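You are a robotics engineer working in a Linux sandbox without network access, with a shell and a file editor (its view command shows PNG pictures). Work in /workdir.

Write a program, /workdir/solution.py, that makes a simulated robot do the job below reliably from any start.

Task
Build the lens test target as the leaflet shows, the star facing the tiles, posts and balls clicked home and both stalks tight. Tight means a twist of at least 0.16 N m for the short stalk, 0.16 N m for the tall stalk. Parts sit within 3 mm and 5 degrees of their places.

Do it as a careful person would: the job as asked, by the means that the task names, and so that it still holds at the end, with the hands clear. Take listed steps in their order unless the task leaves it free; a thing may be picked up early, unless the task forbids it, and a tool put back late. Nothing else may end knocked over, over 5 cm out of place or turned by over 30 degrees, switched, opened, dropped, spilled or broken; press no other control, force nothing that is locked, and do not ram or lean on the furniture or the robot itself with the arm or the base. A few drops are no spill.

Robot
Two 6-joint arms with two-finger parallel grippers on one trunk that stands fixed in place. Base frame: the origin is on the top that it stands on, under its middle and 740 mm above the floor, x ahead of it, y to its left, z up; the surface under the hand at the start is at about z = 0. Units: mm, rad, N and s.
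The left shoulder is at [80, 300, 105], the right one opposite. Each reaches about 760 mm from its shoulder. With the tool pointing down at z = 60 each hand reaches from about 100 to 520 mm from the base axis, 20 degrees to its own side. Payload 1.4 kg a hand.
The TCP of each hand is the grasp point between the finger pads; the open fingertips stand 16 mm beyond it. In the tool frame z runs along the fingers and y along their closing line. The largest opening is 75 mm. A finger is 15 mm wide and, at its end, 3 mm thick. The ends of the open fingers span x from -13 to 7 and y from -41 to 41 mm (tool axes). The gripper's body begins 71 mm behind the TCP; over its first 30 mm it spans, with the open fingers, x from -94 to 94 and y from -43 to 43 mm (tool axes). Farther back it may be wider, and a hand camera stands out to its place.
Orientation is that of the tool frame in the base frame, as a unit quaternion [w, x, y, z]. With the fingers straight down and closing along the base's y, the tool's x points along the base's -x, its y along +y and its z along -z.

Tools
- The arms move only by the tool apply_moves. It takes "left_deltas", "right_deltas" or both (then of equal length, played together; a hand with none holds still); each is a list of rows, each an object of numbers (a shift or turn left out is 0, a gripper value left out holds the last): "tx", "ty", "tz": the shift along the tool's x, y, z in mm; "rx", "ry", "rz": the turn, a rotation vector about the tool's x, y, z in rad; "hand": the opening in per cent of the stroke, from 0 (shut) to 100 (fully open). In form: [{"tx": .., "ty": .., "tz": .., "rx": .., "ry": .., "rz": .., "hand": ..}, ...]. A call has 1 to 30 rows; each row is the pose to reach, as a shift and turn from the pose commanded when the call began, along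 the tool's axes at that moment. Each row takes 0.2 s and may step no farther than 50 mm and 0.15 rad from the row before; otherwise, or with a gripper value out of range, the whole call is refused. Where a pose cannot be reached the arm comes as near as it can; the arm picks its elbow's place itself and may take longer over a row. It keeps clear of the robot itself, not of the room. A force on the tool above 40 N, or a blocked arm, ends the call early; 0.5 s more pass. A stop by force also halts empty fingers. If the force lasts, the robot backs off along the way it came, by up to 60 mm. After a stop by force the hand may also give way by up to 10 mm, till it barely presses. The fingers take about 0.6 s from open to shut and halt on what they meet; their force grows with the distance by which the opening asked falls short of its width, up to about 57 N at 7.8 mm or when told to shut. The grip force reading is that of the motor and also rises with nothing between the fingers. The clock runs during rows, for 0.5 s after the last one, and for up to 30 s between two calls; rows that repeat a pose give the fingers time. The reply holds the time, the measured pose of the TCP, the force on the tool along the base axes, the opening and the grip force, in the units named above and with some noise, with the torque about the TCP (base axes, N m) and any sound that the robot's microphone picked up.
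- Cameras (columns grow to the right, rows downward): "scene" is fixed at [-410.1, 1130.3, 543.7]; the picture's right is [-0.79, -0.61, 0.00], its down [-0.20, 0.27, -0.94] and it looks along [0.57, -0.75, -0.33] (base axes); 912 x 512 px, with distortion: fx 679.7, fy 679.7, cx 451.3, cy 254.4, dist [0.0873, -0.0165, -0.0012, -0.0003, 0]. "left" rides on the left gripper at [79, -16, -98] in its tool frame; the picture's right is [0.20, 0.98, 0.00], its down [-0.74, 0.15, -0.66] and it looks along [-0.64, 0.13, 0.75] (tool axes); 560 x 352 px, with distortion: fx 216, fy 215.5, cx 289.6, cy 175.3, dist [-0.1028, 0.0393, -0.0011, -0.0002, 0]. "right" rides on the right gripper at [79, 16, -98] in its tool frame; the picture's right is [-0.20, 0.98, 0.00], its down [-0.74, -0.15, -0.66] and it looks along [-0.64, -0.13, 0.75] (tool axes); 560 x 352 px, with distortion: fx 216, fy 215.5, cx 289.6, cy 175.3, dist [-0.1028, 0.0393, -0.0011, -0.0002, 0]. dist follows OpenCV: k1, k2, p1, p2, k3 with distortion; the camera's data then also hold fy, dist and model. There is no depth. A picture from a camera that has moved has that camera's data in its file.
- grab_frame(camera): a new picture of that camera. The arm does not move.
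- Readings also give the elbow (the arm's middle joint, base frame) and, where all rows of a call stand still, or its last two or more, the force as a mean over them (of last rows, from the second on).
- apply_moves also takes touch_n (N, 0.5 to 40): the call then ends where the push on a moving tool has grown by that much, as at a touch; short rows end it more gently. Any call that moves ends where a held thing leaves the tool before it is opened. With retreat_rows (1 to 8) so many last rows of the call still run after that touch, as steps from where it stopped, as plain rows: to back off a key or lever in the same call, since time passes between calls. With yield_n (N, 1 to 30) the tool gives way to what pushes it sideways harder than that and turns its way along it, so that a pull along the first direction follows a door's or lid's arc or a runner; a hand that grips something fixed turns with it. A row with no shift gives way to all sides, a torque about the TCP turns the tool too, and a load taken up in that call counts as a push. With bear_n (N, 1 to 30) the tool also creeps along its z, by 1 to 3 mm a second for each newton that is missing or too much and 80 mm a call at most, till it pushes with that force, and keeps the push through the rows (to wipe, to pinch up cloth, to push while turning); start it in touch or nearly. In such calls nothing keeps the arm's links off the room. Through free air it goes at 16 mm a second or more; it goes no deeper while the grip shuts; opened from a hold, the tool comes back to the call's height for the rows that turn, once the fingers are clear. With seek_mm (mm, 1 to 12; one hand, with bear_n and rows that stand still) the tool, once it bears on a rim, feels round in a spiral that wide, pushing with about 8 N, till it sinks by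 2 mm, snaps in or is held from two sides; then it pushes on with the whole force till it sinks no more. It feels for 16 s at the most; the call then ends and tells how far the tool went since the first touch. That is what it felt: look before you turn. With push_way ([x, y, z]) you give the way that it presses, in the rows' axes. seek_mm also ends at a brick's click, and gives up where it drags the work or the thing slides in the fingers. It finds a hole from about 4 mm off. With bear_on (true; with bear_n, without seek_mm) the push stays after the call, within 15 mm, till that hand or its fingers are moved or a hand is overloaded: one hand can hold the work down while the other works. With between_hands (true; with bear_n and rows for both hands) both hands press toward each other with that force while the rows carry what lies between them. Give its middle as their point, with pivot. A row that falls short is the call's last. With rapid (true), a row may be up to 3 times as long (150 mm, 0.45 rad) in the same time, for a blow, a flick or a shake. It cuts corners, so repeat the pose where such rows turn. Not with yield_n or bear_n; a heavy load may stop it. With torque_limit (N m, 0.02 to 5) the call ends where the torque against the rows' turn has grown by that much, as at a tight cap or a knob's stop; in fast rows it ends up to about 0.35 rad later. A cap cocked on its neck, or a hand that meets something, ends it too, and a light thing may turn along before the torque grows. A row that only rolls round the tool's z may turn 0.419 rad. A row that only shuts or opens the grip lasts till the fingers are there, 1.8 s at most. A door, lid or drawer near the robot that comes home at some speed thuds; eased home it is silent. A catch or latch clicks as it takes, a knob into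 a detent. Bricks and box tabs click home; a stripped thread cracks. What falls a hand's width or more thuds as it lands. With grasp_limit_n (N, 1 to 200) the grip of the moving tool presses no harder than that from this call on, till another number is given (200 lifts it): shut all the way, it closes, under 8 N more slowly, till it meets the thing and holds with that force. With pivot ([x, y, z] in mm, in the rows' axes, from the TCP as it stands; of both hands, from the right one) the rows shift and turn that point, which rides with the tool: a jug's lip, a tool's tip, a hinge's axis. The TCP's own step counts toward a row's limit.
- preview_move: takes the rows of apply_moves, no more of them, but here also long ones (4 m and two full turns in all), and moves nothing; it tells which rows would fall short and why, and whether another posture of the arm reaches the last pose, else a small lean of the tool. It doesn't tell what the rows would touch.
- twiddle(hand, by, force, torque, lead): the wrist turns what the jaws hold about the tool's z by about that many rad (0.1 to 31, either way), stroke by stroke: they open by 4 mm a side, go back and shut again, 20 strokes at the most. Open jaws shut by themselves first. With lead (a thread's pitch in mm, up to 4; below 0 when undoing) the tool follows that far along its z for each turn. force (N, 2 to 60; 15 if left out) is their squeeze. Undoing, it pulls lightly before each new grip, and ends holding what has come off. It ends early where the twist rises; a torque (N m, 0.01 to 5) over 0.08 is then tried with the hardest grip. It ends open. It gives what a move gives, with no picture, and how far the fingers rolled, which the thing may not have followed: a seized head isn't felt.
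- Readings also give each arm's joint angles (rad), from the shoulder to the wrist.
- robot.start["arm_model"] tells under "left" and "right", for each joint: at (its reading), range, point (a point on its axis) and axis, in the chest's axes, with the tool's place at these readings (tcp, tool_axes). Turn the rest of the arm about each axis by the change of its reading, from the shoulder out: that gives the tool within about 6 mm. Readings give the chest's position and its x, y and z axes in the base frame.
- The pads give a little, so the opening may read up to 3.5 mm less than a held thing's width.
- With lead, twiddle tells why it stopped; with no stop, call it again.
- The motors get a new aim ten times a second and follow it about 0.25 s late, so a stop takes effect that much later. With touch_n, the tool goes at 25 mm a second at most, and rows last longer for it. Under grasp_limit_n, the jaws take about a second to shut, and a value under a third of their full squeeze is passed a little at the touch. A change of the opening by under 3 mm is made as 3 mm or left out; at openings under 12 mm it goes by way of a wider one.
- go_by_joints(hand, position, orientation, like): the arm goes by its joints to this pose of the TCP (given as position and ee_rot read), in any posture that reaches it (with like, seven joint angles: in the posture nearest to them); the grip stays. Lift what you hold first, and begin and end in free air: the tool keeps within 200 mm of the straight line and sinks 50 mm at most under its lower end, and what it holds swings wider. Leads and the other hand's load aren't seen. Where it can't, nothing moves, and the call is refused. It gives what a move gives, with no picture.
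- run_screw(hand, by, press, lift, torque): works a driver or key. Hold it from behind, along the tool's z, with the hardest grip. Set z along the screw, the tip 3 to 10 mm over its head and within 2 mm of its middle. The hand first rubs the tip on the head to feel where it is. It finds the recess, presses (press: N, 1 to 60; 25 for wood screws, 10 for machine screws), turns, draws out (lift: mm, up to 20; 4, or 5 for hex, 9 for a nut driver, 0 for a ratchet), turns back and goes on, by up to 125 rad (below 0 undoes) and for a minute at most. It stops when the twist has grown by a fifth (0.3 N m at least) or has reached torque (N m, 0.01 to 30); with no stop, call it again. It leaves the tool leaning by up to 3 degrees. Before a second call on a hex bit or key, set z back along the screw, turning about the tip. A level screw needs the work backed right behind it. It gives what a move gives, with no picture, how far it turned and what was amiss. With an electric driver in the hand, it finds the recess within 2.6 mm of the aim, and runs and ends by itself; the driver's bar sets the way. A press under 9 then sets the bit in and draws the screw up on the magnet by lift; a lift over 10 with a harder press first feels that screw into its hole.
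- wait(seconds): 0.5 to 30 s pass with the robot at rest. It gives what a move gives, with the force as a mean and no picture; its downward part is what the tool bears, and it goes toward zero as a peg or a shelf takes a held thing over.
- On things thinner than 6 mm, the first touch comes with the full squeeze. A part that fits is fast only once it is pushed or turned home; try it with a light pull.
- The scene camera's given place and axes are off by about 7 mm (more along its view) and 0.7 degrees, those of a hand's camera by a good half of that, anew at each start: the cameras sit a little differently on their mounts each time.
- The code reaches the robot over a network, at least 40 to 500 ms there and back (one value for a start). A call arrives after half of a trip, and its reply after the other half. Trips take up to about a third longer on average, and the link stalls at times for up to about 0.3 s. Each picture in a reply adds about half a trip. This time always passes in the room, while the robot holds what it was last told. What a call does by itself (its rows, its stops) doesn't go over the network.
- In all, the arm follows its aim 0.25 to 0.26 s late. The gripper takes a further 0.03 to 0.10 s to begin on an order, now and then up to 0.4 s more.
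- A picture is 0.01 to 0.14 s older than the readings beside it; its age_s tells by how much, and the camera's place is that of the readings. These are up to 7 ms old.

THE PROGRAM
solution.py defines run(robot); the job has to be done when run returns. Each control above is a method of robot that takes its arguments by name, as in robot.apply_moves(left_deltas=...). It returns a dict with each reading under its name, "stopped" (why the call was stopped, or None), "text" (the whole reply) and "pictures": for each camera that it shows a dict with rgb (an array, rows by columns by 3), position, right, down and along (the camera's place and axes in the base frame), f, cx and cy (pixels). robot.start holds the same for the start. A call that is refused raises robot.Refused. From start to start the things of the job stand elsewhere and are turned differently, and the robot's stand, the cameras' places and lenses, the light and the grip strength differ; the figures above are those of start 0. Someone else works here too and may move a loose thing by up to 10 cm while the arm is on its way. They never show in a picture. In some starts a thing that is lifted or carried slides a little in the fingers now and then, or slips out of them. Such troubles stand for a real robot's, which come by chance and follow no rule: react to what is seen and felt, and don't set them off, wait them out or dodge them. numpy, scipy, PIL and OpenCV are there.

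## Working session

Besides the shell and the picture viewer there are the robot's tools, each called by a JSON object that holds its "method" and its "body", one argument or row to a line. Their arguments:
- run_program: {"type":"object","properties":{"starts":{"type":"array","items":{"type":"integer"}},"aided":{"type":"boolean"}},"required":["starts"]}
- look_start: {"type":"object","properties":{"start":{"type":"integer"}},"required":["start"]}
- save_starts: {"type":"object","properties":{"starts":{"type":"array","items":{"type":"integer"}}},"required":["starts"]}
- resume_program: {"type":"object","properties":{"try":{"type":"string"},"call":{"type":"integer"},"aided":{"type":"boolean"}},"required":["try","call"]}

Start 0 reads:
clock: 0.0
left_position: [399.3, 297.7, 124.5]
left_ee_rot: [0.003, -0.003, 1.0, -0.002]
left_force: [-0.3, -0.1, -0.4]
left_moment: [0.01, -0.02, 0.0]
left_width: 74.9
left_grip_force: 0.1
left_joint angles: [0.003, 0.431, 0.0, 1.299, 1.405, 1.567, 0.009]
left_elbow: [189.9, 299.0, 345.0]
right_position: [399.0, -297.5, 131.0]
right_ee_rot: [0.003, 0.003, 1.0, 0.003]
right_force: [0.0, -0.2, 0.0]
right_moment: [0.03, -0.02, 0.01]
right_width: 74.9
right_grip_force: 0.0
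right_joint angles: [0.003, 0.435, 0.0, 1.269, 1.433, 1.566, 0.009]
right_elbow: [190.8, -300.1, 344.9]
chest position: [0.1, 0.0, 105.1]
chest axes: [[1.0, 0.0, 0.0], [0.0, 1.0, 0.0], [0.0, 0.0, 1.0]]
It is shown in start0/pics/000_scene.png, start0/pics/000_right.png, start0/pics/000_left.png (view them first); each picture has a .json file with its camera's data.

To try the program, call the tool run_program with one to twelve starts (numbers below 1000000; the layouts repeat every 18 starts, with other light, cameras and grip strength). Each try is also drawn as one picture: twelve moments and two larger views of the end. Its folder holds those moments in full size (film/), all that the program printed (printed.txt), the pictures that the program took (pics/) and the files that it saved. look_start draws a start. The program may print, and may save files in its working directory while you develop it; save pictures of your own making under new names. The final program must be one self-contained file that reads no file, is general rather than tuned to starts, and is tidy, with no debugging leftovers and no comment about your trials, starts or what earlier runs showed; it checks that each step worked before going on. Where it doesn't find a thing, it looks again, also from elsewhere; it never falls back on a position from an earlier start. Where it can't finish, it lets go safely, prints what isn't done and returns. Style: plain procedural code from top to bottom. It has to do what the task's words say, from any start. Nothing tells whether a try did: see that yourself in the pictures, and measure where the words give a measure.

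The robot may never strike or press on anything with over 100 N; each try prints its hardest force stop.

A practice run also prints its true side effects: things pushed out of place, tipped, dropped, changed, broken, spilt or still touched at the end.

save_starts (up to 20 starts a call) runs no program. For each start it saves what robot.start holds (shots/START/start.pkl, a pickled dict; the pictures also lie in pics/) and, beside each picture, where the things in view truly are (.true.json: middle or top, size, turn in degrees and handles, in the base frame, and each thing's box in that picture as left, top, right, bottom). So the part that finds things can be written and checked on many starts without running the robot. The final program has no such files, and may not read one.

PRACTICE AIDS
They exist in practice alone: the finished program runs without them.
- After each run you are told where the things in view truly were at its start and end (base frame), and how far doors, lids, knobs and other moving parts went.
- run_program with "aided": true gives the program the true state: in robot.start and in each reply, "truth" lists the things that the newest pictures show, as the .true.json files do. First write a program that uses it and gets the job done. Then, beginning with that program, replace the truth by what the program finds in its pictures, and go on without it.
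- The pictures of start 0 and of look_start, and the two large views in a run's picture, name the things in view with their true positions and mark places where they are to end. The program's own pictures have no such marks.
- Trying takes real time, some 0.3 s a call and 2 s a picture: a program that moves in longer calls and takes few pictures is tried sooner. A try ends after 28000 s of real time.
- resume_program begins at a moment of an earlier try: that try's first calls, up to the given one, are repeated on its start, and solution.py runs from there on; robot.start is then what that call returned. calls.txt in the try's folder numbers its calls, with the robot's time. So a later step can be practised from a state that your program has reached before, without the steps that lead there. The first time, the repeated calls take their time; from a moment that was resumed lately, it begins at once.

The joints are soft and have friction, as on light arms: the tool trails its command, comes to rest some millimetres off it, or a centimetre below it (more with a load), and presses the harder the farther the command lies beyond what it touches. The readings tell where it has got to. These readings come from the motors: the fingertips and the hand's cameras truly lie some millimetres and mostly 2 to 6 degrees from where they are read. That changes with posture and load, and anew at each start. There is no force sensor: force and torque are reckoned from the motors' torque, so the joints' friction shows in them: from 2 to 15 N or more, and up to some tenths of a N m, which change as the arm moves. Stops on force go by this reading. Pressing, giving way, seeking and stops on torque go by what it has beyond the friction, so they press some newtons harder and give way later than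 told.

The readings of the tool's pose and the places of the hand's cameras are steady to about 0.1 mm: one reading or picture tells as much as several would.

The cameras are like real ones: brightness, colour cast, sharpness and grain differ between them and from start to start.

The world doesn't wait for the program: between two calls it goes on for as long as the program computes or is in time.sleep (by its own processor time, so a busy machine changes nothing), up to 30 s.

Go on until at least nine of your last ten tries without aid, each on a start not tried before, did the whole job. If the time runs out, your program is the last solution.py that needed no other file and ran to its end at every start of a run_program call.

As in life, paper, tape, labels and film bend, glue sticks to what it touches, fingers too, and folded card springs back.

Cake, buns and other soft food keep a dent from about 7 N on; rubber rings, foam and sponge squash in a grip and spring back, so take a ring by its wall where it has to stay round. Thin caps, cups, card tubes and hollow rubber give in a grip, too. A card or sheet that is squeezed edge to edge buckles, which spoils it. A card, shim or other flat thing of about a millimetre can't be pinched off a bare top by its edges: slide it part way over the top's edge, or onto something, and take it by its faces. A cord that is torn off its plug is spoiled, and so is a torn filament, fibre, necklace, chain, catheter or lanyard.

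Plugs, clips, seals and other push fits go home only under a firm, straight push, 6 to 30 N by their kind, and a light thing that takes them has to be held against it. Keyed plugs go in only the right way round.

```bash
cd /workdir; ls -laR . | head -60; cat start0/pics/*.json; nproc; free -g; python3 -V; pip list 2>/dev/null
```

```text
.:
total 16
drwxr-xr-x  4 agent agent 4096 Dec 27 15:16 .
drwxr-xr-x 22 root  root  4096 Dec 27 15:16 ..
drwxr-xr-x  2 agent agent 4096 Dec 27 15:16 pics
drwxr-xr-x  3 agent agent 4096 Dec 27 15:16 start0

./pics:
total 8
drwxr-xr-x 2 agent agent 4096 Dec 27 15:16 .
drwxr-xr-x 4 agent agent 4096 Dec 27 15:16 ..

./start0:
total 12
drwxr-xr-x 3 agent agent 4096 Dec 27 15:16 .
drwxr-xr-x 4 agent agent 4096 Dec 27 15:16 ..
drwxr-xr-x 2 agent agent 4096 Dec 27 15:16 pics

./start0/pics:
total 1036
drwxr-xr-x 2 agent agent   4096 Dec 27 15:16 .
drwxr-xr-x 3 agent agent   4096 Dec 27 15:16 ..
-rw-r--r-- 1 agent agent    276 Jan  1  1970 000_left.json
-rw-r--r-- 1 agent agent 231096 Jan  1  1970 000_left.png
-rw-r--r-- 1 agent agent    277 Jan  1  1970 000_right.json
-rw-r--r-- 1 agent agent 243281 Jan  1  1970 000_right.png
-rw-r--r-- 1 agent agent    276 Jan  1  1970 000_scene.json
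-rw-r--r-- 1 agent agent 561114 Jan  1  1970 000_scene.png
{"position": [320.2, 280.7, 222.5], "right": [-0.2099, 0.9777, -0.0048], "down": [0.7333, 0.1606, 0.6608], "along": [0.6468, 0.1353, -0.7506], "f": 216.0, "cx": 289.6, "cy": 175.3, "fy": 215.5, "dist": [-0.1028, 0.0393, -0.0011, -0.0002, 0], "model": "radial", "age_s": 0.084}{"position": [320.3, -282.0, 228.0], "right": [0.2067, 0.9784, 0.0076], "down": [0.7341, -0.1602, 0.6599], "along": [0.6468, -0.1307, -0.7513], "f": 216.0, "cx": 289.6, "cy": 175.3, "fy": 215.5, "dist": [-0.1028, 0.0393, -0.0011, -0.0002, 0], "model": "radial", "age_s": 0.107}{"position": [-410.1, 1130.3, 543.7], "right": [-0.7947, -0.607, 0.0], "down": [-0.2024, 0.265, -0.9428], "along": [0.5723, -0.7492, -0.3335], "f": 679.7, "cx": 451.3, "cy": 254.4, "fy": 679.7, "dist": [0.0873, -0.0165, -0.0012, -0.0003, 0], "model": "radial", "age_s": 0.102}2
               total        used        free      shared  buff/cache   available
Mem:               3           0           3           0           0           3
Swap:              0           0           0
Python 3.13.15
```

View /workdir/start0/pics/000_scene.png

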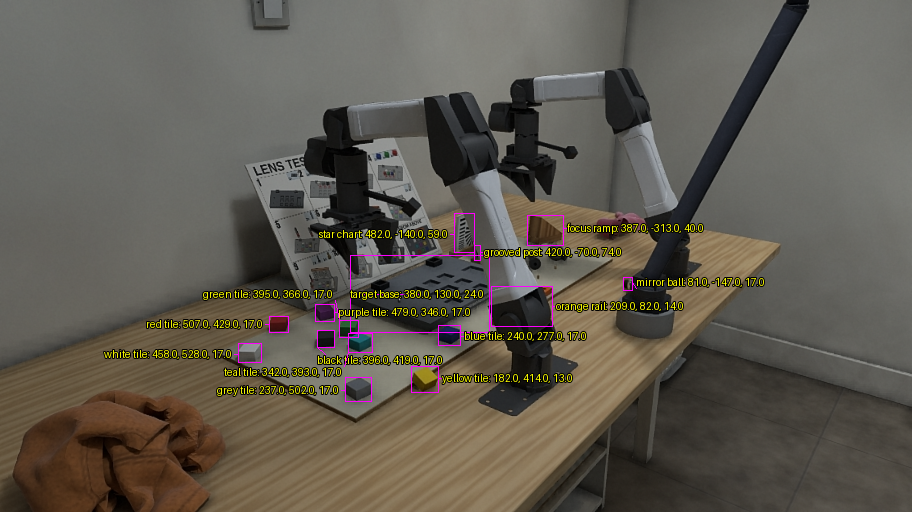

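View /workdir/start0/pics/000_right.png

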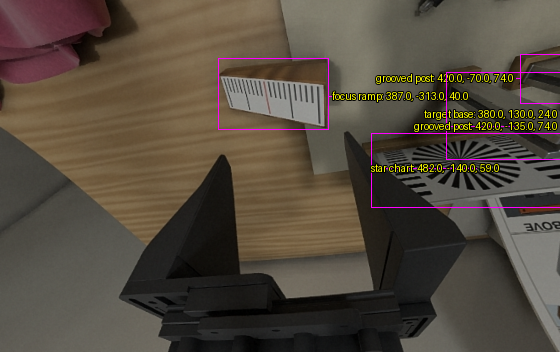

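View /workdir/start0/pics/000_left.png

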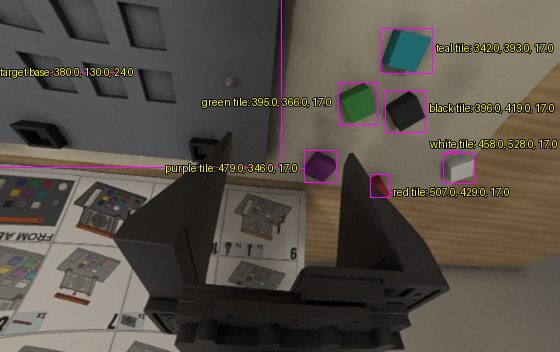

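{"method": "save_starts", "body": {
  "starts": [0,1,2,3,4,5,6,7,8,9,10,11,12,13,14,15,16,17]
}}

```text
shots/0: start.pkl, pics/000_scene.true.json, pics/000_right.true.json, pics/000_left.true.json
shots/1: start.pkl, pics/000_scene.true.json, pics/000_right.true.json, pics/000_left.true.json
shots/2: start.pkl, pics/000_scene.true.json, pics/000_right.true.json, pics/000_left.true.json
shots/3: start.pkl, pics/000_scene.true.json, pics/000_right.true.json, pics/000_left.true.json
shots/4: start.pkl, pics/000_scene.true.json, pics/000_right.true.json, pics/000_left.true.json
shots/5: start.pkl, pics/000_scene.true.json, pics/000_right.true.json, pics/000_left.true.json
shots/6: start.pkl, pics/000_scene.true.json, pics/000_right.true.json, pics/000_left.true.json
shots/7: start.pkl, pics/000_scene.true.json, pics/000_right.true.json, pics/000_left.true.json
shots/8: start.pkl, pics/000_scene.true.json, pics/000_right.true.json, pics/000_left.true.json
shots/9: start.pkl, pics/000_scene.true.json, pics/000_right.true.json, pics/000_left.true.json
shots/10: start.pkl, pics/000_scene.true.json, pics/000_right.true.json, pics/000_left.true.json
shots/11: start.pkl, pics/000_scene.true.json, pics/000_right.true.json, pics/000_left.true.json
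shots/12: start.pkl, pics/000_scene.true.json, pics/000_right.true.json, pics/000_left.true.json
shots/13: start.pkl, pics/000_scene.true.json, pics/000_right.true.json, pics/000_left.true.json
shots/14: start.pkl, pics/000_scene.true.json, pics/000_right.true.json, pics/000_left.true.json
shots/15: start.pkl, pics/000_scene.true.json, pics/000_right.true.json, pics/000_left.true.json
shots/16: start.pkl, pics/000_scene.true.json, pics/000_right.true.json, pics/000_left.true.json
shots/17: start.pkl, pics/000_scene.true.json, pics/000_right.true.json, pics/000_left.true.json
```

{"method": "look_start", "body": {
  "start": 1
}}

```text
clock: 0.0
left_position: [399.0, 297.6, 111.2]
left_ee_rot: [0.003, -0.002, 1.0, -0.003]
left_force: [0.3, -0.3, 0.3]
left_moment: [-0.03, 0.01, 0.01]
left_width: 75.0
left_grip_force: 0.1
left_joint angles: [0.003, 0.428, 0.0, 1.36, 1.349, 1.566, 0.009]
left_elbow: [189.1, 299.0, 345.0]
right_position: [397.5, -295.4, 131.0]
right_ee_rot: [0.0, 0.005, 1.0, 0.006]
right_force: [0.4, 0.5, 0.4]
right_moment: [0.04, 0.01, -0.05]
right_width: 75.0
right_grip_force: 0.0
right_joint angles: [0.005, 0.433, 0.0, 1.271, 1.438, 1.559, 0.016]
right_elbow: [191.0, -299.0, 345.0]
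chest position: [-0.1, -0.1, 105.1]
chest axes: [[1.0, 0.0, 0.0], [0.0, 1.0, 0.0], [0.0, 0.0, 1.0]]
pictures: runs/002_start1/pics/000_scene.png, runs/002_start1/pics/000_right.png, runs/002_start1/pics/000_left.png
```

```bash
cd /workdir; ls -R shots/0 runs; cat shots/0/pics/000_scene.true.json; echo; cat shots/0/pics/000_right.true.json; echo; cat shots/0/pics/000_left.true.json; python3 -c "
import pickle
d=pickle.load(open('shots/0/start.pkl','rb'))
for k,v in d.items():
    if k=='pictures':
        for c,p in v.items(): print(c,{a:(b if a!='rgb' else b.shape) for a,b in p.items()})
    else: print(k,v)
"
```

```text
runs:
002_start1

runs/002_start1:
pics

runs/002_start1/pics:
000_left.json
000_left.png
000_right.json
000_right.png
000_scene.json
000_scene.png

shots/0:
pics
start.pkl

shots/0/pics:
000_left.json
000_left.png
000_left.true.json
000_right.json
000_right.png
000_right.true.json
000_scene.json
000_scene.png
000_scene.true.json
{"time_s": 0.0, "things": [{"name": "target base", "centre": [380.0, 130.0, 24.0], "size": [300.0, 200.0, 32.0], "yaw": -90.0, "tilt": 0, "foot_top_z": [8.0, 40.0], "box": [350, 255, 489, 332]}, {"name": "white tile", "centre": [458.0, 528.0, 17.0], "size": [28.0, 28.0, 18.0], "yaw": 34.0, "tilt": 0, "foot_top_z": [8.0, 26.0], "box": [238, 343, 261, 362]}, {"name": "grey tile", "centre": [237.0, 502.0, 17.0], "size": [28.0, 28.0, 18.0], "yaw": 172.0, "tilt": 0, "foot_top_z": [8.0, 26.0], "box": [345, 377, 371, 401]}, {"name": "black tile", "centre": [396.0, 419.0, 17.0], "size": [28.0, 28.0, 18.0], "yaw": 46.0, "tilt": 0, "foot_top_z": [8.0, 26.0], "box": [317, 330, 334, 347]}, {"name": "teal tile", "centre": [342.0, 393.0, 17.0], "size": [28.0, 28.0, 18.0], "yaw": -1.0, "tilt": 0, "foot_top_z": [8.0, 26.0], "box": [348, 333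, 372, 352]}, {"name": "purple tile", "centre": [479.0, 346.0, 17.0], "size": [28.0, 28.0, 18.0], "yaw": 67.0, "tilt": 0, "foot_top_z": [8.0, 26.0], "box": [315, 304, 334, 321]}, {"name": "yellow tile", "centre": [182.0, 414.0, 13.0], "size": [28.0, 28.0, 18.0], "yaw": 172.0, "tilt": 21, "foot_top_z": [0.0, 27.0], "box": [411, 366, 438, 392]}, {"name": "red tile", "centre": [507.0, 429.0, 17.0], "size": [28.0, 28.0, 18.0], "yaw": -47.0, "tilt": 0, "foot_top_z": [8.0, 26.0], "box": [269, 316, 288, 332]}, {"name": "green tile", "centre": [395.0, 366.0, 17.0], "size": [28.0, 28.0, 18.0], "yaw": 35.0, "tilt": 0, "foot_top_z": [8.0, 26.0], "box": [339, 320, 358, 337]}, {"name": "blue tile", "centre": [240.0, 277.0, 17.0], "size": [28.0, 28.0, 18.0], "yaw": -86.0, "tilt": 0, "foot_top_z": [8.0, 26.0], "box": [438, 325, 460, 345]}, {"name": "star chart", "centre": [482.0, -140.0, 59.0], "size": [158.0, 4.0, 102.0], "yaw": -90.0, "tilt": 4, "foot_top_z": [8.0, 110.0], "box": [454, 213, 474, 252]}, {"name": "orange rail", "centre": [209.0, 82.0, 14.0], "size": [200.0, 20.0, 12.0], "yaw": 92.0, "tilt": 0, "foot_top_z": [8.0, 20.0], "box": [491, 286, 552, 326]}, {"name": "focus ramp", "centre": [387.0, -313.0, 40.0], "size": [36.0, 100.0, 68.0], "yaw": -5.0, "tilt": 7, "foot_top_z": [0.0, 79.0], "box": [527, 215, 563, 245]}, {"name": "grooved post", "centre": [420.0, -70.0, 74.0], "size": [20.0, 16.0, 131.0], "yaw": -90.0, "tilt": 0, "foot_top_z": [8.0, 139.0], "box": [474, 245, 480, 260]}, {"name": "grooved post", "centre": [420.0, -135.0, 74.0], "size": [20.0, 16.0, 131.0], "yaw": -90.0, "tilt": 0, "foot_top_z": [8.0, 139.0]}, {"name": "mirror ball", "centre": [81.0, -147.0, 17.0], "size": [38.0, 36.0, 45.0], "yaw": -100.0, "tilt": 77, "foot_top_z": [-6.0, 39.0], "box": [623, 277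, 632, 290]}]}
{"time_s": 0.0, "things": [{"name": "target base", "centre": [380.0, 130.0, 24.0], "size": [300.0, 200.0, 32.0], "yaw": -90.0, "tilt": 0, "foot_top_z": [8.0, 40.0], "box": [560, 97, 584, 119]}, {"name": "white tile", "centre": [458.0, 528.0, 17.0], "size": [28.0, 28.0, 18.0], "yaw": 34.0, "tilt": 0, "foot_top_z": [8.0, 26.0]}, {"name": "grey tile", "centre": [237.0, 502.0, 17.0], "size": [28.0, 28.0, 18.0], "yaw": 172.0, "tilt": 0, "foot_top_z": [8.0, 26.0]}, {"name": "black tile", "centre": [396.0, 419.0, 17.0], "size": [28.0, 28.0, 18.0], "yaw": 46.0, "tilt": 0, "foot_top_z": [8.0, 26.0]}, {"name": "teal tile", "centre": [342.0, 393.0, 17.0], "size": [28.0, 28.0, 18.0], "yaw": -1.0, "tilt": 0, "foot_top_z": [8.0, 26.0]}, {"name": "purple tile", "centre": [479.0, 346.0, 17.0], "size": [28.0, 28.0, 18.0], "yaw": 67.0, "tilt": 0, "foot_top_z": [8.0, 26.0]}, {"name": "yellow tile", "centre": [182.0, 414.0, 13.0], "size": [28.0, 28.0, 18.0], "yaw": 172.0, "tilt": 21, "foot_top_z": [0.0, 27.0]}, {"name": "red tile", "centre": [507.0, 429.0, 17.0], "size": [28.0, 28.0, 18.0], "yaw": -47.0, "tilt": 0, "foot_top_z": [8.0, 26.0]}, {"name": "green tile", "centre": [395.0, 366.0, 17.0], "size": [28.0, 28.0, 18.0], "yaw": 35.0, "tilt": 0, "foot_top_z": [8.0, 26.0]}, {"name": "blue tile", "centre": [240.0, 277.0, 17.0], "size": [28.0, 28.0, 18.0], "yaw": -86.0, "tilt": 0, "foot_top_z": [8.0, 26.0]}, {"name": "star chart", "centre": [482.0, -140.0, 59.0], "size": [158.0, 4.0, 102.0], "yaw": -90.0, "tilt": 4, "foot_top_z": [8.0, 110.0], "box": [371, 133, 582, 207]}, {"name": "orange rail", "centre": [209.0, 82.0, 14.0], "size": [200.0, 20.0, 12.0], "yaw": 92.0, "tilt": 0, "foot_top_z": [8.0, 20.0]}, {"name": "focus ramp", "centre": [387.0, -313.0, 40.0], "size": [36.0,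 100.0, 68.0], "yaw": -5.0, "tilt": 7, "foot_top_z": [0.0, 79.0], "box": [218, 58, 328, 129]}, {"name": "grooved post", "centre": [420.0, -70.0, 74.0], "size": [20.0, 16.0, 131.0], "yaw": -90.0, "tilt": 0, "foot_top_z": [8.0, 139.0], "box": [520, 54, 589, 103]}, {"name": "grooved post", "centre": [420.0, -135.0, 74.0], "size": [20.0, 16.0, 131.0], "yaw": -90.0, "tilt": 0, "foot_top_z": [8.0, 139.0], "box": [446, 72, 587, 159]}, {"name": "mirror ball", "centre": [81.0, -147.0, 17.0], "size": [38.0, 36.0, 45.0], "yaw": -100.0, "tilt": 77, "foot_top_z": [-6.0, 39.0]}]}
{"time_s": 0.0, "things": [{"name": "target base", "centre": [380.0, 130.0, 24.0], "size": [300.0, 200.0, 32.0], "yaw": -90.0, "tilt": 0, "foot_top_z": [8.0, 40.0], "box": [-24, -21, 281, 167]}, {"name": "white tile", "centre": [458.0, 528.0, 17.0], "size": [28.0, 28.0, 18.0], "yaw": 34.0, "tilt": 0, "foot_top_z": [8.0, 26.0], "box": [443, 153, 474, 183]}, {"name": "grey tile", "centre": [237.0, 502.0, 17.0], "size": [28.0, 28.0, 18.0], "yaw": 172.0, "tilt": 0, "foot_top_z": [8.0, 26.0]}, {"name": "black tile", "centre": [396.0, 419.0, 17.0], "size": [28.0, 28.0, 18.0], "yaw": 46.0, "tilt": 0, "foot_top_z": [8.0, 26.0], "box": [385, 90, 425, 132]}, {"name": "teal tile", "centre": [342.0, 393.0, 17.0], "size": [28.0, 28.0, 18.0], "yaw": -1.0, "tilt": 0, "foot_top_z": [8.0, 26.0], "box": [380, 28, 432, 73]}, {"name": "purple tile", "centre": [479.0, 346.0, 17.0], "size": [28.0, 28.0, 18.0], "yaw": 67.0, "tilt": 0, "foot_top_z": [8.0, 26.0], "box": [304, 150, 336, 182]}, {"name": "yellow tile", "centre": [182.0, 414.0, 13.0], "size": [28.0, 28.0, 18.0], "yaw": 172.0, "tilt": 21, "foot_top_z": [0.0, 27.0]}, {"name": "red tile", "centre": [507.0, 429.0, 17.0], "size": [28.0, 28.0, 18.0], "yaw": -47.0, "tilt": 0, "foot_top_z":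 [8.0, 26.0], "box": [370, 174, 389, 197]}, {"name": "green tile", "centre": [395.0, 366.0, 17.0], "size": [28.0, 28.0, 18.0], "yaw": 35.0, "tilt": 0, "foot_top_z": [8.0, 26.0], "box": [338, 82, 377, 124]}, {"name": "blue tile", "centre": [240.0, 277.0, 17.0], "size": [28.0, 28.0, 18.0], "yaw": -86.0, "tilt": 0, "foot_top_z": [8.0, 26.0]}, {"name": "star chart", "centre": [482.0, -140.0, 59.0], "size": [158.0, 4.0, 102.0], "yaw": -90.0, "tilt": 4, "foot_top_z": [8.0, 110.0]}, {"name": "orange rail", "centre": [209.0, 82.0, 14.0], "size": [200.0, 20.0, 12.0], "yaw": 92.0, "tilt": 0, "foot_top_z": [8.0, 20.0]}, {"name": "focus ramp", "centre": [387.0, -313.0, 40.0], "size": [36.0, 100.0, 68.0], "yaw": -5.0, "tilt": 7, "foot_top_z": [0.0, 79.0]}, {"name": "grooved post", "centre": [420.0, -70.0, 74.0], "size": [20.0, 16.0, 131.0], "yaw": -90.0, "tilt": 0, "foot_top_z": [8.0, 139.0]}, {"name": "grooved post", "centre": [420.0, -135.0, 74.0], "size": [20.0, 16.0, 131.0], "yaw": -90.0, "tilt": 0, "foot_top_z": [8.0, 139.0]}, {"name": "mirror ball", "centre": [81.0, -147.0, 17.0], "size": [38.0, 36.0, 45.0], "yaw": -100.0, "tilt": 77, "foot_top_z": [-6.0, 39.0]}]}stopped None
text clock: 0.0
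left_position: [399.3, 297.7, 124.5]
left_ee_rot: [0.003, -0.003, 1.0, -0.002]
left_force: [-0.3, -0.1, -0.4]
left_moment: [0.01, -0.02, 0.0]
left_width: 74.9
left_grip_force: 0.1
left_joint angles: [0.003, 0.431, 0.0, 1.299, 1.405, 1.567, 0.009]
left_elbow: [189.9, 299.0, 345.0]
right_position: [399.0, -297.5, 131.0]
right_ee_rot: [0.003, 0.003, 1.0, 0.003]
right_force: [0.0, -0.2, 0.0]
right_moment: [0.03, -0.02, 0.01]
right_width: 74.9
right_grip_force: 0.0
right_joint angles: [0.003, 0.435, 0.0, 1.269, 1.433, 1.566, 0.009]
right_elbow: [190.8, -300.1, 344.9]
chest position: [0.1, 0.0, 105.1]
chest axes: [[1.0, 0.0, 0.0], [0.0, 1.0, 0.0], [0.0, 0.0, 1.0]]
clock 0.0
left_position [399.3, 297.7, 124.5]
left_ee_rot [0.003, -0.003, 1.0, -0.002]
left_force [-0.3, -0.1, -0.4]
left_moment [0.01, -0.02, 0.0]
left_width 74.9
left_grip_force 0.1
left_joint angles [0.003, 0.431, 0.0, 1.299, 1.405, 1.567, 0.009]
left_elbow [189.9, 299.0, 345.0]
right_position [399.0, -297.5, 131.0]
right_ee_rot [0.003, 0.003, 1.0, 0.003]
right_force [0.0, -0.2, 0.0]
right_moment [0.03, -0.02, 0.01]
right_width 74.9
right_grip_force 0.0
right_joint angles [0.003, 0.435, 0.0, 1.269, 1.433, 1.566, 0.009]
right_elbow [190.8, -300.1, 344.9]
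chest position [0.1, 0.0, 105.1]
chest axes [[1.0, 0.0, 0.0], [0.0, 1.0, 0.0], [0.0, 0.0, 1.0]]
scene {'position': array([-410.1, 1130.3,  543.7]), 'right': array([-0.7947, -0.607 ,  0.    ]), 'down': array([-0.2024,  0.265 , -0.9428]), 'along': array([ 0.5723, -0.7492, -0.3335]), 'f': 679.7, 'cx': 451.3, 'cy': 254.4, 'fy': 679.7, 'dist': array([ 0.0873, -0.0165, -0.0012, -0.0003,  0.    ]), 'model': 'radial', 'age_s': 0.102, 'rgb': (512, 912, 3)}
right {'position': array([ 320.3, -282. ,  228. ]), 'right': array([0.2067, 0.9784, 0.0076]), 'down': array([ 0.7341, -0.1602,  0.6599]), 'along': array([ 0.6468, -0.1307, -0.7513]), 'f': 216.0, 'cx': 289.6, 'cy': 175.3, 'fy': 215.5, 'dist': array([-0.1028,  0.0393, -0.0011, -0.0002,  0.    ]), 'model': 'radial', 'age_s': 0.107, 'rgb': (352, 560, 3)}
left {'position': array([320.2, 280.7, 222.5]), 'right': array([-0.2099,  0.9777, -0.0048]), 'down': array([0.7333, 0.1606, 0.6608]), 'along': array([ 0.6468,  0.1353, -0.7506]), 'f': 216.0, 'cx': 289.6, 'cy': 175.3, 'fy': 215.5, 'dist': array([-0.1028,  0.0393, -0.0011, -0.0002,  0.    ]), 'model': 'radial', 'age_s': 0.084, 'rgb': (352, 560, 3)}
arm_model {'left': {'at': [0.00401, 0.43179, 0.0, 1.2987, 1.40516, 1.56661, 0.00855], 'range': [[-2.58309, 3.01942], [-1.53589, 2.05949], [0.0, 0.0], [0.03491, 3.05433], [-1.53589, 1.53589], [0.03491, 3.10669], [-2.05949, 2.05949]], 'point': [[60.0, 300.0, -40.9], [80.0, 299.9, 0.0], [80.0, 299.9, 0.0], [190.5, 299.4, 239.8], [441.9, 298.4, 260.1], [481.8, 298.3, 186.3], [442.5, 298.3, 150.8]], 'axis': [[0.0, 0.0, -1.0], [0.004, 1.0, 0.0], [0.0, 0.0, 0.0], [0.004, 1.0, 0.0], [0.004, 1.0, 0.0], [1.0, -0.004, 0.0059], [-0.0059, 0.0042, 1.0]], 'slides': [False, False, False, False, False, False, False], 'tcp': [399.3, 297.6, 19.5], 'tool_axes':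 [[-1.0, -0.0045, -0.0059], [-0.0044, 1.0, -0.0043], [0.0059, -0.0042, -1.0]]}, 'right': {'at': [0.00314, 0.43406, 0.0, 1.26938, 1.43274, 1.56521, 0.00925], 'range': [[-2.58309, 3.01942], [-1.53589, 2.05949], [0.0, 0.0], [0.03491, 3.05433], [-1.53589, 1.53589], [0.03491, 3.10669], [-2.05949, 2.05949]], 'point': [[60.0, -300.0, -40.9], [80.0, -299.9, 0.0], [80.0, -299.9, 0.0], [191.0, -299.6, 239.6], [441.8, -298.8, 266.6], [481.7, -298.7, 192.9], [442.4, -298.6, 157.3]], 'axis': [[0.0, 0.0, 1.0], [-0.0032, 1.0, 0.0], [0.0, 0.0, 0.0], [-0.0032, 1.0, 0.0], [-0.0032, 1.0, 0.0], [-1.0, -0.0032, -0.0055], [0.0055, 0.0056, -1.0]], 'slides': [False, False, False, False, False, False, False], 'tcp': [399.1, -297.6, 26.1], 'tool_axes': [[-1.0, 0.0061, -0.0055], [0.0061, 1.0, 0.0056], [0.0055, 0.0056, -1.0]]}}
```

View /workdir/runs/002_start1/pics/000_scene.png

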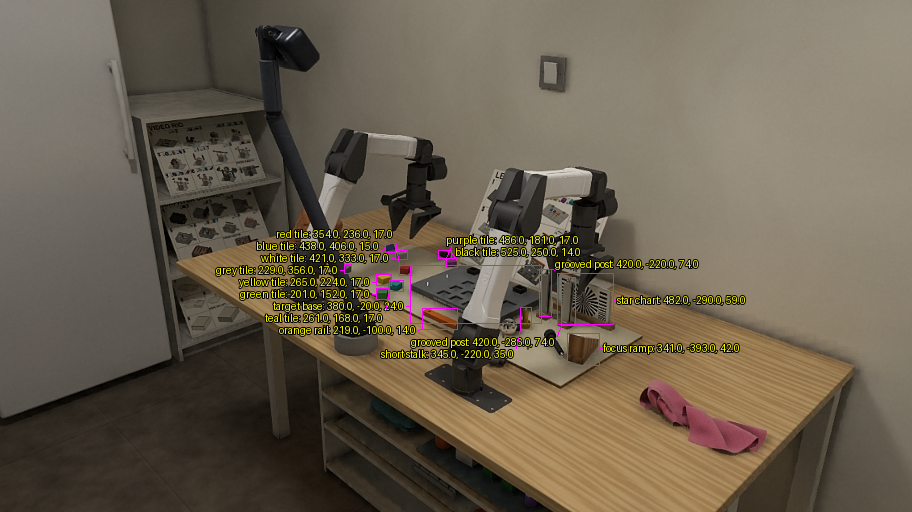

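```bash
cd /workdir; cat > survey.py <<'E'
import json,pickle,numpy as np
for s in range(18):
    T={}
    for c in ['scene','left','right']:
        for t in json.load(open(f'shots/{s}/pics/000_{c}.true.json'))['things']:
            T[(t['name'],tuple(t['centre']))]=t
    d=pickle.load(open(f'shots/{s}/start.pkl','rb'))
    print('==',s,d['pictures']['scene']['position'],d['left_position'],d['right_position'])
    for k,t in T.items():
        ex={a:b for a,b in t.items() if a not in('name','centre','size','yaw','tilt','foot_top_z','box')}
        print('  ',t['name'],[int(x) for x in t['centre']],[int(x) for x in t['size']] if 'tile' not in t['name'] else '',t['yaw'],t['tilt'],t['foot_top_z'],ex or '')
E
python3 survey.py | head -230
```

```text
== 0 [-410.1 1130.3  543.7] [399.3, 297.7, 124.5] [399.0, -297.5, 131.0]
   target base [380, 130, 24] [300, 200, 32] -90.0 0 [8.0, 40.0] 
   white tile [458, 528, 17]  34.0 0 [8.0, 26.0] 
   grey tile [237, 502, 17]  172.0 0 [8.0, 26.0] 
   black tile [396, 419, 17]  46.0 0 [8.0, 26.0] 
   teal tile [342, 393, 17]  -1.0 0 [8.0, 26.0] 
   purple tile [479, 346, 17]  67.0 0 [8.0, 26.0] 
   yellow tile [182, 414, 13]  172.0 21 [0.0, 27.0] 
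   red tile [507, 429, 17]  -47.0 0 [8.0, 26.0] 
   green tile [395, 366, 17]  35.0 0 [8.0, 26.0] 
   blue tile [240, 277, 17]  -86.0 0 [8.0, 26.0] 
   star chart [482, -140, 59] [158, 4, 102] -90.0 4 [8.0, 110.0] 
   orange rail [209, 82, 14] [200, 20, 12] 92.0 0 [8.0, 20.0] 
   focus ramp [387, -313, 40] [36, 100, 68] -5.0 7 [0.0, 79.0] 
   grooved post [420, -70, 74] [20, 16, 131] -90.0 0 [8.0, 139.0] 
   grooved post [420, -135, 74] [20, 16, 131] -90.0 0 [8.0, 139.0] 
   mirror ball [81, -147, 17] [38, 36, 45] -100.0 77 [-6.0, 39.0] 
== 1 [ -824.2 -1147.2   782.1] [399.0, 297.6, 111.2] [397.5, -295.4, 131.0]
   target base [380, -20, 24] [300, 200, 32] -90.0 0 [8.0, 40.0] 
   white tile [421, 333, 17]  170.0 0 [8.0, 26.0] 
   grey tile [229, 356, 17]  113.0 0 [8.0, 26.0] 
   black tile [525, 250, 14]  174.0 27 [-1.0, 28.0] 
   teal tile [261, 168, 17]  -76.0 0 [8.0, 26.0] 
   purple tile [486, 181, 17]  60.0 0 [8.0, 26.0] 
   yellow tile [265, 224, 17]  -94.0 0 [8.0, 26.0] 
   red tile [354, 236, 17]  -151.0 0 [8.0, 26.0] 
   green tile [201, 152, 17]  133.0 0 [8.0, 26.0] 
   blue tile [438, 406, 15]  47.0 22 [-1.0, 31.0] 
   star chart [482, -290, 59] [158, 4, 102] -90.0 4 [8.0, 110.0] 
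   orange rail [219, -100, 14] [200, 20, 12] -88.0 0 [8.0, 20.0] 
   focus ramp [341, -393, 42] [36, 100, 68] 104.0 0 [8.0, 76.0] 
   grooved post [420, -220, 74] [20, 16, 131] -90.0 0 [8.0, 139.0] 
   grooved post [420, -286, 74] [20, 16, 131] -87.0 1 [8.0, 139.0] 
   short stalk [345, -220, 35] [25, 25, 54] -90.0 0 [8.0, 62.0] 
== 2 [-203.2  587.4  511.4] [398.2, 297.5, 132.0] [158.3, -539.8, 131.2]
   target base [380, -270, 24] [300, 200, 32] -90.0 0 [8.0, 40.0] 
   white tile [331, -84, 17]  -70.0 0 [8.0, 26.0] 
   grey tile [225, 95, 17]  -42.0 0 [8.0, 26.0] 
   black tile [357, -12, 17]  107.0 0 [8.0, 26.0] 
   teal tile [224, -78, 17]  163.0 0 [8.0, 26.0] 
   purple tile [499, -56, 17]  -105.0 0 [8.0, 26.0] 
   yellow tile [243, 42, 17]  25.0 0 [8.0, 26.0] 
   red tile [231, -133, 17]  154.0 0 [8.0, 26.0] 
   green tile [443, 139, 17]  -62.0 0 [8.0, 26.0] 
   blue tile [407, 1, 17]  140.0 0 [8.0, 26.0] 
   star chart [482, -540, 59] [158, 4, 102] -90.0 4 [8.0, 110.0] 
   orange rail [184, -280, 13] [200, 20, 12] 115.0 7 [0.0, 25.0] 
   focus ramp [339, -650, 42] [36, 100, 68] -178.0 0 [8.0, 76.0] 
   grooved post [420, -470, 74] [20, 16, 131] -90.0 0 [8.0, 139.0] 
   grooved post [420, -535, 74] [20, 16, 131] -90.0 0 [8.0, 139.0] 
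   short stalk [345, -470, 35] [25, 25, 54] -90.0 0 [8.0, 62.0] 
== 3 [1.4000e+01 3.0000e-01 1.0756e+03] [200.2, 520.9, 131.4] [399.4, -298.0, 131.1]
   target base [380, 130, 24] [300, 200, 32] -90.0 0 [8.0, 40.0] 
   white tile [494, 440, 17]  69.0 0 [8.0, 26.0] 
   grey tile [240, 445, 17]  -98.0 0 [8.0, 26.0] 
   black tile [403, 453, 17]  167.0 0 [8.0, 26.0] 
   teal tile [481, 514, 17]  -101.0 0 [8.0, 26.0] 
   purple tile [378, 337, 17]  79.0 0 [8.0, 26.0] 
   yellow tile [127, 403, 9]  -90.0 0 [0.0, 18.0] 
   red tile [329, 335, 17]  101.0 0 [8.0, 26.0] 
   green tile [274, 337, 17]  164.0 0 [8.0, 26.0] 
   blue tile [414, 514, 17]  -116.0 0 [8.0, 26.0] 
   star chart [482, -140, 59] [158, 4, 102] -90.0 4 [8.0, 110.0] 
   orange rail [179, 152, 12] [200, 20, 12] -60.0 6 [0.0, 25.0] 
   focus ramp [350, -277, 42] [36, 100, 68] 69.0 0 [8.0, 76.0] 
   grooved post [420, -70, 74] [20, 16, 131] -90.0 0 [8.0, 139.0] 
   grooved post [420, -135, 74] [20, 16, 131] -90.0 0 [8.0, 139.0] 
   short stalk [345, -70, 35] [25, 25, 54] -90.0 0 [8.0, 62.0] 
== 4 [  41.3   47.8 1031.3] [399.8, 296.9, 114.0] [398.1, -295.5, 131.2]
   target base [380, -20, 24] [300, 200, 32] -90.0 0 [8.0, 40.0] 
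   white tile [473, 329, 17]  73.0 0 [8.0, 26.0] 
   grey tile [244, 323, 17]  18.0 0 [8.0, 26.0] 
   black tile [381, 389, 17]  -51.0 0 [8.0, 26.0] 
   teal tile [298, 182, 17]  48.0 0 [8.0, 26.0] 
   purple tile [451, 180, 17]  -73.0 0 [8.0, 26.0] 
   yellow tile [179, 296, 13]  132.0 14 [0.0, 27.0] 
   red tile [526, 243, 14]  36.0 18 [0.0, 29.0] 
   green tile [401, 312, 17]  48.0 0 [8.0, 26.0] 
   blue tile [387, 217, 17]  -107.0 0 [8.0, 26.0] 
   star chart [482, -290, 59] [158, 4, 102] -90.0 4 [8.0, 110.0] 
   orange rail [124, 23, 6] [200, 20, 12] -87.0 0 [0.0, 12.0] 
   focus ramp [335, -365, 42] [36, 100, 68] -90.0 0 [8.0, 76.0] 
   grooved post [420, -220, 74] [20, 16, 131] -90.0 0 [8.0, 139.0] 
   grooved post [420, -284, 74] [20, 16, 131] -87.0 0 [8.0, 139.0] 
   short stalk [345, -220, 35] [25, 25, 54] -90.0 0 [8.0, 62.0] 
== 5 [ -256.7 -1132.1   440.5] [398.7, 297.6, 132.0] [399.3, -297.3, 130.9]
   target base [380, 30, 24] [300, 200, 32] -90.0 0 [8.0, 40.0] 
   white tile [505, 424, 17]  -108.0 0 [8.0, 26.0] 
   grey tile [223, 254, 17]  -27.0 0 [8.0, 26.0] 
   black tile [238, 174, 17]  178.0 0 [8.0, 26.0] 
   teal tile [513, 369, 17]  149.0 0 [8.0, 26.0] 
   purple tile [443, 213, 17]  -59.0 0 [8.0, 26.0] 
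   yellow tile [290, 255, 17]  170.0 0 [8.0, 26.0] 
   red tile [363, 416, 17]  8.0 0 [8.0, 26.0] 
   green tile [506, 288, 17]  -105.0 0 [8.0, 26.0] 
   blue tile [361, 329, 17]  -133.0 0 [8.0, 26.0] 
   star chart [482, -240, 59] [158, 4, 102] -90.0 4 [8.0, 110.0] 
   focus ramp [343, -325, 42] [36, 100, 68] 88.0 0 [8.0, 76.0] 
   grooved post [420, -170, 74] [20, 16, 131] -90.0 0 [8.0, 139.0] 
   grooved post [420, -235, 74] [20, 16, 131] -90.0 0 [8.0, 139.0] 
   short stalk [345, -170, 35] [25, 25, 54] -90.0 0 [8.0, 62.0] 
   mirror ball [275, -183, 25] [38, 36, 45] 77.0 77 [2.0, 47.0] 
== 6 [-419.5 1056.7  550.4] [400.0, 297.3, 116.9] [399.7, -297.6, 130.6]
   target base [380, 30, 24] [300, 200, 32] -90.0 0 [8.0, 40.0] 
   white tile [364, 223, 17]  -95.0 0 [8.0, 26.0] 
   grey tile [252, 386, 17]  -82.0 0 [8.0, 26.0] 
   black tile [394, 370, 17]  -167.0 0 [8.0, 26.0] 
   teal tile [240, 240, 17]  -98.0 0 [8.0, 26.0] 
   purple tile [457, 217, 17]  -83.0 0 [8.0, 26.0] 
   yellow tile [184, 375, 14]  -142.0 17 [0.0, 28.0] 
   red tile [444, 368, 17]  -47.0 0 [8.0, 26.0] 
   green tile [481, 304, 17]  -10.0 0 [8.0, 26.0] 
   blue tile [499, 416, 17]  -23.0 0 [8.0, 26.0] 
   star chart [482, -240, 59] [158, 4, 102] -90.0 4 [8.0, 110.0] 
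   orange rail [172, -29, 11] [200, 20, 12] 101.0 9 [0.0, 21.0] 
   focus ramp [361, -395, 42] [36, 100, 68] 133.0 10 [0.0, 84.0] 
   grooved post [420, -170, 74] [20, 16, 131] -90.0 0 [8.0, 139.0] 
   grooved post [420, -235, 74] [20, 16, 131] -90.0 0 [8.0, 139.0] 
   short stalk [339, -192, 18] [25, 25, 54] -31.0 101 [-4.0, 40.0] 
== 7 [-625.1  898.5  545.8] [399.5, 297.8, 119.7] [396.5, -297.7, 131.2]
   target base [330, 80, 24] [300, 200, 32] -90.0 0 [8.0, 40.0] 
   grey tile [270, 480, 17]  96.0 0 [8.0, 26.0] 
   black tile [436, 349, 17]  162.0 0 [8.0, 26.0] 
   teal tile [246, 265, 17]  -151.0 0 [8.0, 26.0] 
   purple tile [375, 285, 17]  -100.0 0 [8.0, 26.0] 
   yellow tile [204, 397, 17]  23.0 0 [8.0, 26.0] 
   red tile [331, 442, 17]  179.0 0 [8.0, 26.0] 
   green tile [344, 378, 17]  27.0 0 [8.0, 26.0] 
   blue tile [300, 285, 17]  -79.0 0 [8.0, 26.0] 
   star chart [432, -190, 59] [158, 4, 102] -90.0 4 [8.0, 110.0] 
   orange rail [151, 69, 14] [200, 20, 12] 126.0 0 [8.0, 20.0] 
   focus ramp [266, -301, 42] [36, 100, 68] -80.0 0 [8.0, 76.0] 
   grooved post [370, -120, 74] [20, 16, 131] -90.0 0 [8.0, 139.0] 
   grooved post [370, -185, 74] [20, 16, 131] -90.0 0 [8.0, 139.0] 
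   short stalk [267, -123, 18] [25, 25, 54] 135.0 101 [-1.0, 36.0] 
   mirror ball [21, -131, 17] [38, 36, 45] 163.0 77 [-6.0, 39.0] 
== 8 [   2.7 -200.3 1053.1] [398.1, 297.3, 131.5] [397.6, -297.5, 131.1]
   target base [330, -20, 24] [300, 200, 32] -90.0 0 [8.0, 40.0] 
   white tile [373, 383, 17]  -55.0 0 [8.0, 26.0] 
   grey tile [175, 256, 17]  -117.0 0 [8.0, 26.0] 
   black tile [474, 227, 14]  -62.0 20 [-1.0, 29.0] 
   teal tile [381, 323, 17]  -163.0 0 [8.0, 26.0] 
   purple tile [393, 178, 17]  19.0 0 [8.0, 26.0] 
   yellow tile [133, 304, 13]  98.0 24 [0.0, 27.0] 
   red tile [286, 196, 17]  133.0 0 [8.0, 26.0] 
   green tile [310, 377, 17]  -118.0 0 [8.0, 26.0] 
   blue tile [218, 165, 17]  122.0 0 [8.0, 26.0] 
   star chart [432, -290, 59] [158, 4, 102] -90.0 4 [8.0, 110.0] 
   orange rail [132, -5, 13] [200, 20, 12] 51.0 6 [0.0, 26.0] 
   focus ramp [288, -420, 42] [36, 100, 68] -143.0 0 [8.0, 76.0] 
   grooved post [370, -220, 74] [20, 16, 131] -90.0 0 [8.0, 139.0] 
   grooved post [370, -285, 74] [20, 16, 131] -90.0 0 [8.0, 139.0] 
   short stalk [295, -220, 35] [25, 25, 54] -90.0 0 [8.0, 62.0] 
== 9 [ -321.2 -1042.7   405. ] [398.9, 297.6, 126.7] [398.0, -297.5, 130.9]
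   target base [380, 30, 24] [300, 200, 32] -90.0 0 [8.0, 40.0] 
   white tile [422, 401, 17]  79.0 0 [8.0, 26.0] 
   grey tile [263, 281, 17]  -18.0 0 [8.0, 26.0] 
   black tile [244, 186, 17]  -158.0 0 [8.0, 26.0] 
   teal tile [275, 235, 17]  -86.0 0 [8.0, 26.0] 
   purple tile [469, 240, 17]  -108.0 0 [8.0, 26.0] 
   yellow tile [185, 328, 14]  -136.0 18 [0.0, 29.0] 
   red tile [381, 355, 17]  -180.0 0 [8.0, 26.0] 
   green tile [383, 462, 14]  167.0 20 [0.0, 28.0] 
   blue tile [352, 256, 17]  -82.0 0 [8.0, 26.0] 
   star chart [482, -240, 59] [158, 4, 102] -90.0 4 [8.0, 110.0] 
   orange rail [124, 64, 6] [200, 20, 12] 91.0 0 [0.0, 12.0] 
   focus ramp [321, -333, 42] [36, 100, 68] -163.0 0 [8.0, 76.0] 
   grooved post [420, -170, 74] [20, 16, 131] -90.0 0 [8.0, 139.0] 
   grooved post [420, -235, 74] [20, 16, 131] -90.0 0 [8.0, 139.0] 
   short stalk [345, -170, 35] [25, 25, 54] -90.0 0 [8.0, 62.0] 
== 10 [-477.9  792.8  669.4] [398.3, 297.6, 131.7] [231.1, -495.1, 131.4]
   target base [380, -70, 24] [300, 200, 32] -90.0 0 [8.0, 40.0] 
   grey tile [242, 269, 17]  -178.0 0 [8.0, 26.0] 
   black tile [223, 109, 17]  76.0 0 [8.0, 26.0] 
   teal tile [401, 231, 17]  -154.0 0 [8.0, 26.0] 
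   purple tile [462, 139, 17]  -72.0 0 [8.0, 26.0] 
   red tile [347, 298, 17]  28.0 0 [8.0, 26.0] 
   green tile [468, 327, 17]  111.0 0 [8.0, 26.0] 
   blue tile [400, 304, 17]  -55.0 0 [8.0, 26.0] 
   star chart [482, -340, 59] [158, 4, 102] -90.0 4 [8.0, 110.0] 
   orange rail [165, -56, 11] [200, 20, 12] -116.0 6 [0.0, 22.0] 
   focus ramp [348, -408, 42] [36, 100, 68] 75.0 0 [8.0, 76.0] 
   grooved post [420, -270, 74] [20, 16, 131] -90.0 0 [8.0, 139.0] 
   grooved post [420, -335, 74] [20, 16, 131] -90.0 0 [8.0, 139.0] 
   short stalk [332, -254, 18] [25, 25, 54] -51.0 100 [-2.0, 38.0] 
   mirror ball [168, -380, 17] [38, 36, 45] 83.0 77 [-6.0, 39.0] 
   tall stalk [345, -345, 53] [25, 25, 89] -90.0 0 [8.0, 97.0] 
== 11 [-113.   874.4  534.5] [398.1, 297.3, 131.6] [399.0, -297.5, 130.8]
   target base [380, 130, 24] [300, 200, 32] -90.0 0 [8.0, 40.0] 
   white tile [442, 462, 17]  87.0 0 [8.0, 26.0] 
   grey tile [265, 516, 17]  -72.0 0 [8.0, 26.0] 
   black tile [465, 537, 17]  -89.0 0 [8.0, 26.0] 
   teal tile [364, 428, 17]  29.0 0 [8.0, 26.0] 
   purple tile [413, 325, 17]  -72.0 0 [8.0, 26.0] 
   yellow tile [206, 516, 17]  22.0 0 [8.0, 26.0] 
   red tile [357, 539, 17]  -153.0 0 [8.0, 26.0] 
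   green tile [507, 390, 17]  -65.0 0 [8.0, 26.0] 
   blue tile [187, 261, 14]  90.0 27 [-1.0, 28.0] 
   star chart [482, -140, 59] [158, 4, 102] -90.0 4 [8.0, 110.0] 
   orange rail [106, 78, 6] [200, 20, 12] -83.0 0 [0.0, 12.0] 
   focus ramp [310, -228, 42] [36, 100, 68] -89.0 0 [8.0, 76.0] 
   grooved post [420, -70, 74] [20, 16, 131] -90.0 0 [8.0, 139.0] 
   grooved post [420, -135, 74] [20, 16, 131] -90.0 0 [8.0, 139.0] 
   short stalk [334, -111, 18] [25, 25, 54] -113.0 100 [-2.0, 38.0] 
== 12 [-314.5  709.7  532. ] [398.6, 297.5, 131.6] [398.5, -297.5, 131.0]
   target base [380, 30, 24] [300, 200, 32] -90.0 0 [8.0, 40.0] 
   white tile [483, 391, 17]  176.0 0 [8.0, 26.0] 
   grey tile [285, 307, 17]  -24.0 0 [8.0, 26.0] 
   black tile [426, 442, 17]  -124.0 0 [8.0, 26.0] 
   teal tile [440, 293, 17]  110.0 0 [8.0, 26.0] 
   purple tile [471, 240, 17]  -116.0 0 [8.0, 26.0] 
   yellow tile [219, 268, 17]  -85.0 0 [8.0, 26.0] 
   red tile [425, 370, 17]  -111.0 0 [8.0, 26.0] 
   blue tile [357, 426, 17]  -171.0 0 [8.0, 26.0] 
   star chart [482, -240, 59] [158, 4, 102] -90.0 4 [8.0, 110.0] 
   orange rail [196, -23, 14] [200, 20, 12] 79.0 0 [8.0, 20.0] 
   focus ramp [381, -392, 42] [36, 100, 68] -152.0 10 [0.0, 84.0] 
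   grooved post [420, -170, 74] [20, 16, 131] -90.0 0 [8.0, 139.0] 
   grooved post [420, -235, 74] [20, 16, 131] -90.0 0 [8.0, 139.0] 
   short stalk [331, -293, 18] [25, 25, 54] -74.0 101 [-4.0, 40.0] 
   mirror ball [258, -362, 25] [38, 36, 45] 130.0 77 [2.0, 47.0] 
== 13 [100.6 905.4 481.8] [398.0, 297.3, 131.8] [307.8, -297.4, 130.7]
   target base [373, 16, 24] [300, 200, 32] -90.0 0 [8.0, 40.0] 
   white tile [460, 386, 17]  23.0 0 [8.0, 26.0] 
   grey tile [224, 314, 17]  49.0 0 [8.0, 26.0] 
   black tile [357, 403, 17]  -135.0 0 [8.0, 26.0] 
   teal tile [235, 225, 17]  -58.0 0 [8.0, 26.0] 
   purple tile [388, 215, 17]  171.0 0 [8.0, 26.0] 
   yellow tile [245, 403, 17]  -62.0 0 [8.0, 26.0] 
   red tile [438, 447, 13]  0.0 22 [0.0, 27.0] Exception ignored on flushing sys.stdout:
BrokenPipeError: [Errno 32] Broken pipe
```

```bash
cd /workdir; python3 -c "
from PIL import Image
for k in range(3):
    W=Image.new('RGB',(912*2,512*3))
    for i in range(6):
        W.paste(Image.open(f'shots/{k*6+i}/pics/000_scene.png'),((i%2)*912,(i//2)*512))
    W.save(f'/tmp/sc{k}.png')
"; python3 -c "import cv2,scipy,numpy;print(cv2.__version__,scipy.__version__,numpy.__version__)"; which gcc g++ cc; python3 -c "import matplotlib" ; python3 -c "import mujoco"; python3 -c "import numba"
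```

```text
4.12.0 1.16.1 2.3.5which: no gcc in (/usr/local/sbin:/usr/local/bin:/usr/sbin:/usr/bin:/sbin:/bin)
which: no g++ in (/usr/local/sbin:/usr/local/bin:/usr/sbin:/usr/bin:/sbin:/bin)
which: no cc in (/usr/local/sbin:/usr/local/bin:/usr/sbin:/usr/bin:/sbin:/bin)
Traceback (most recent call last):
  File "<string>", line 1, in <module>
    import matplotlib
ModuleNotFoundError: No module named 'matplotlib'
Traceback (most recent call last):
  File "<string>", line 1, in <module>
    import numba
ModuleNotFoundError: No module named 'numba'
```

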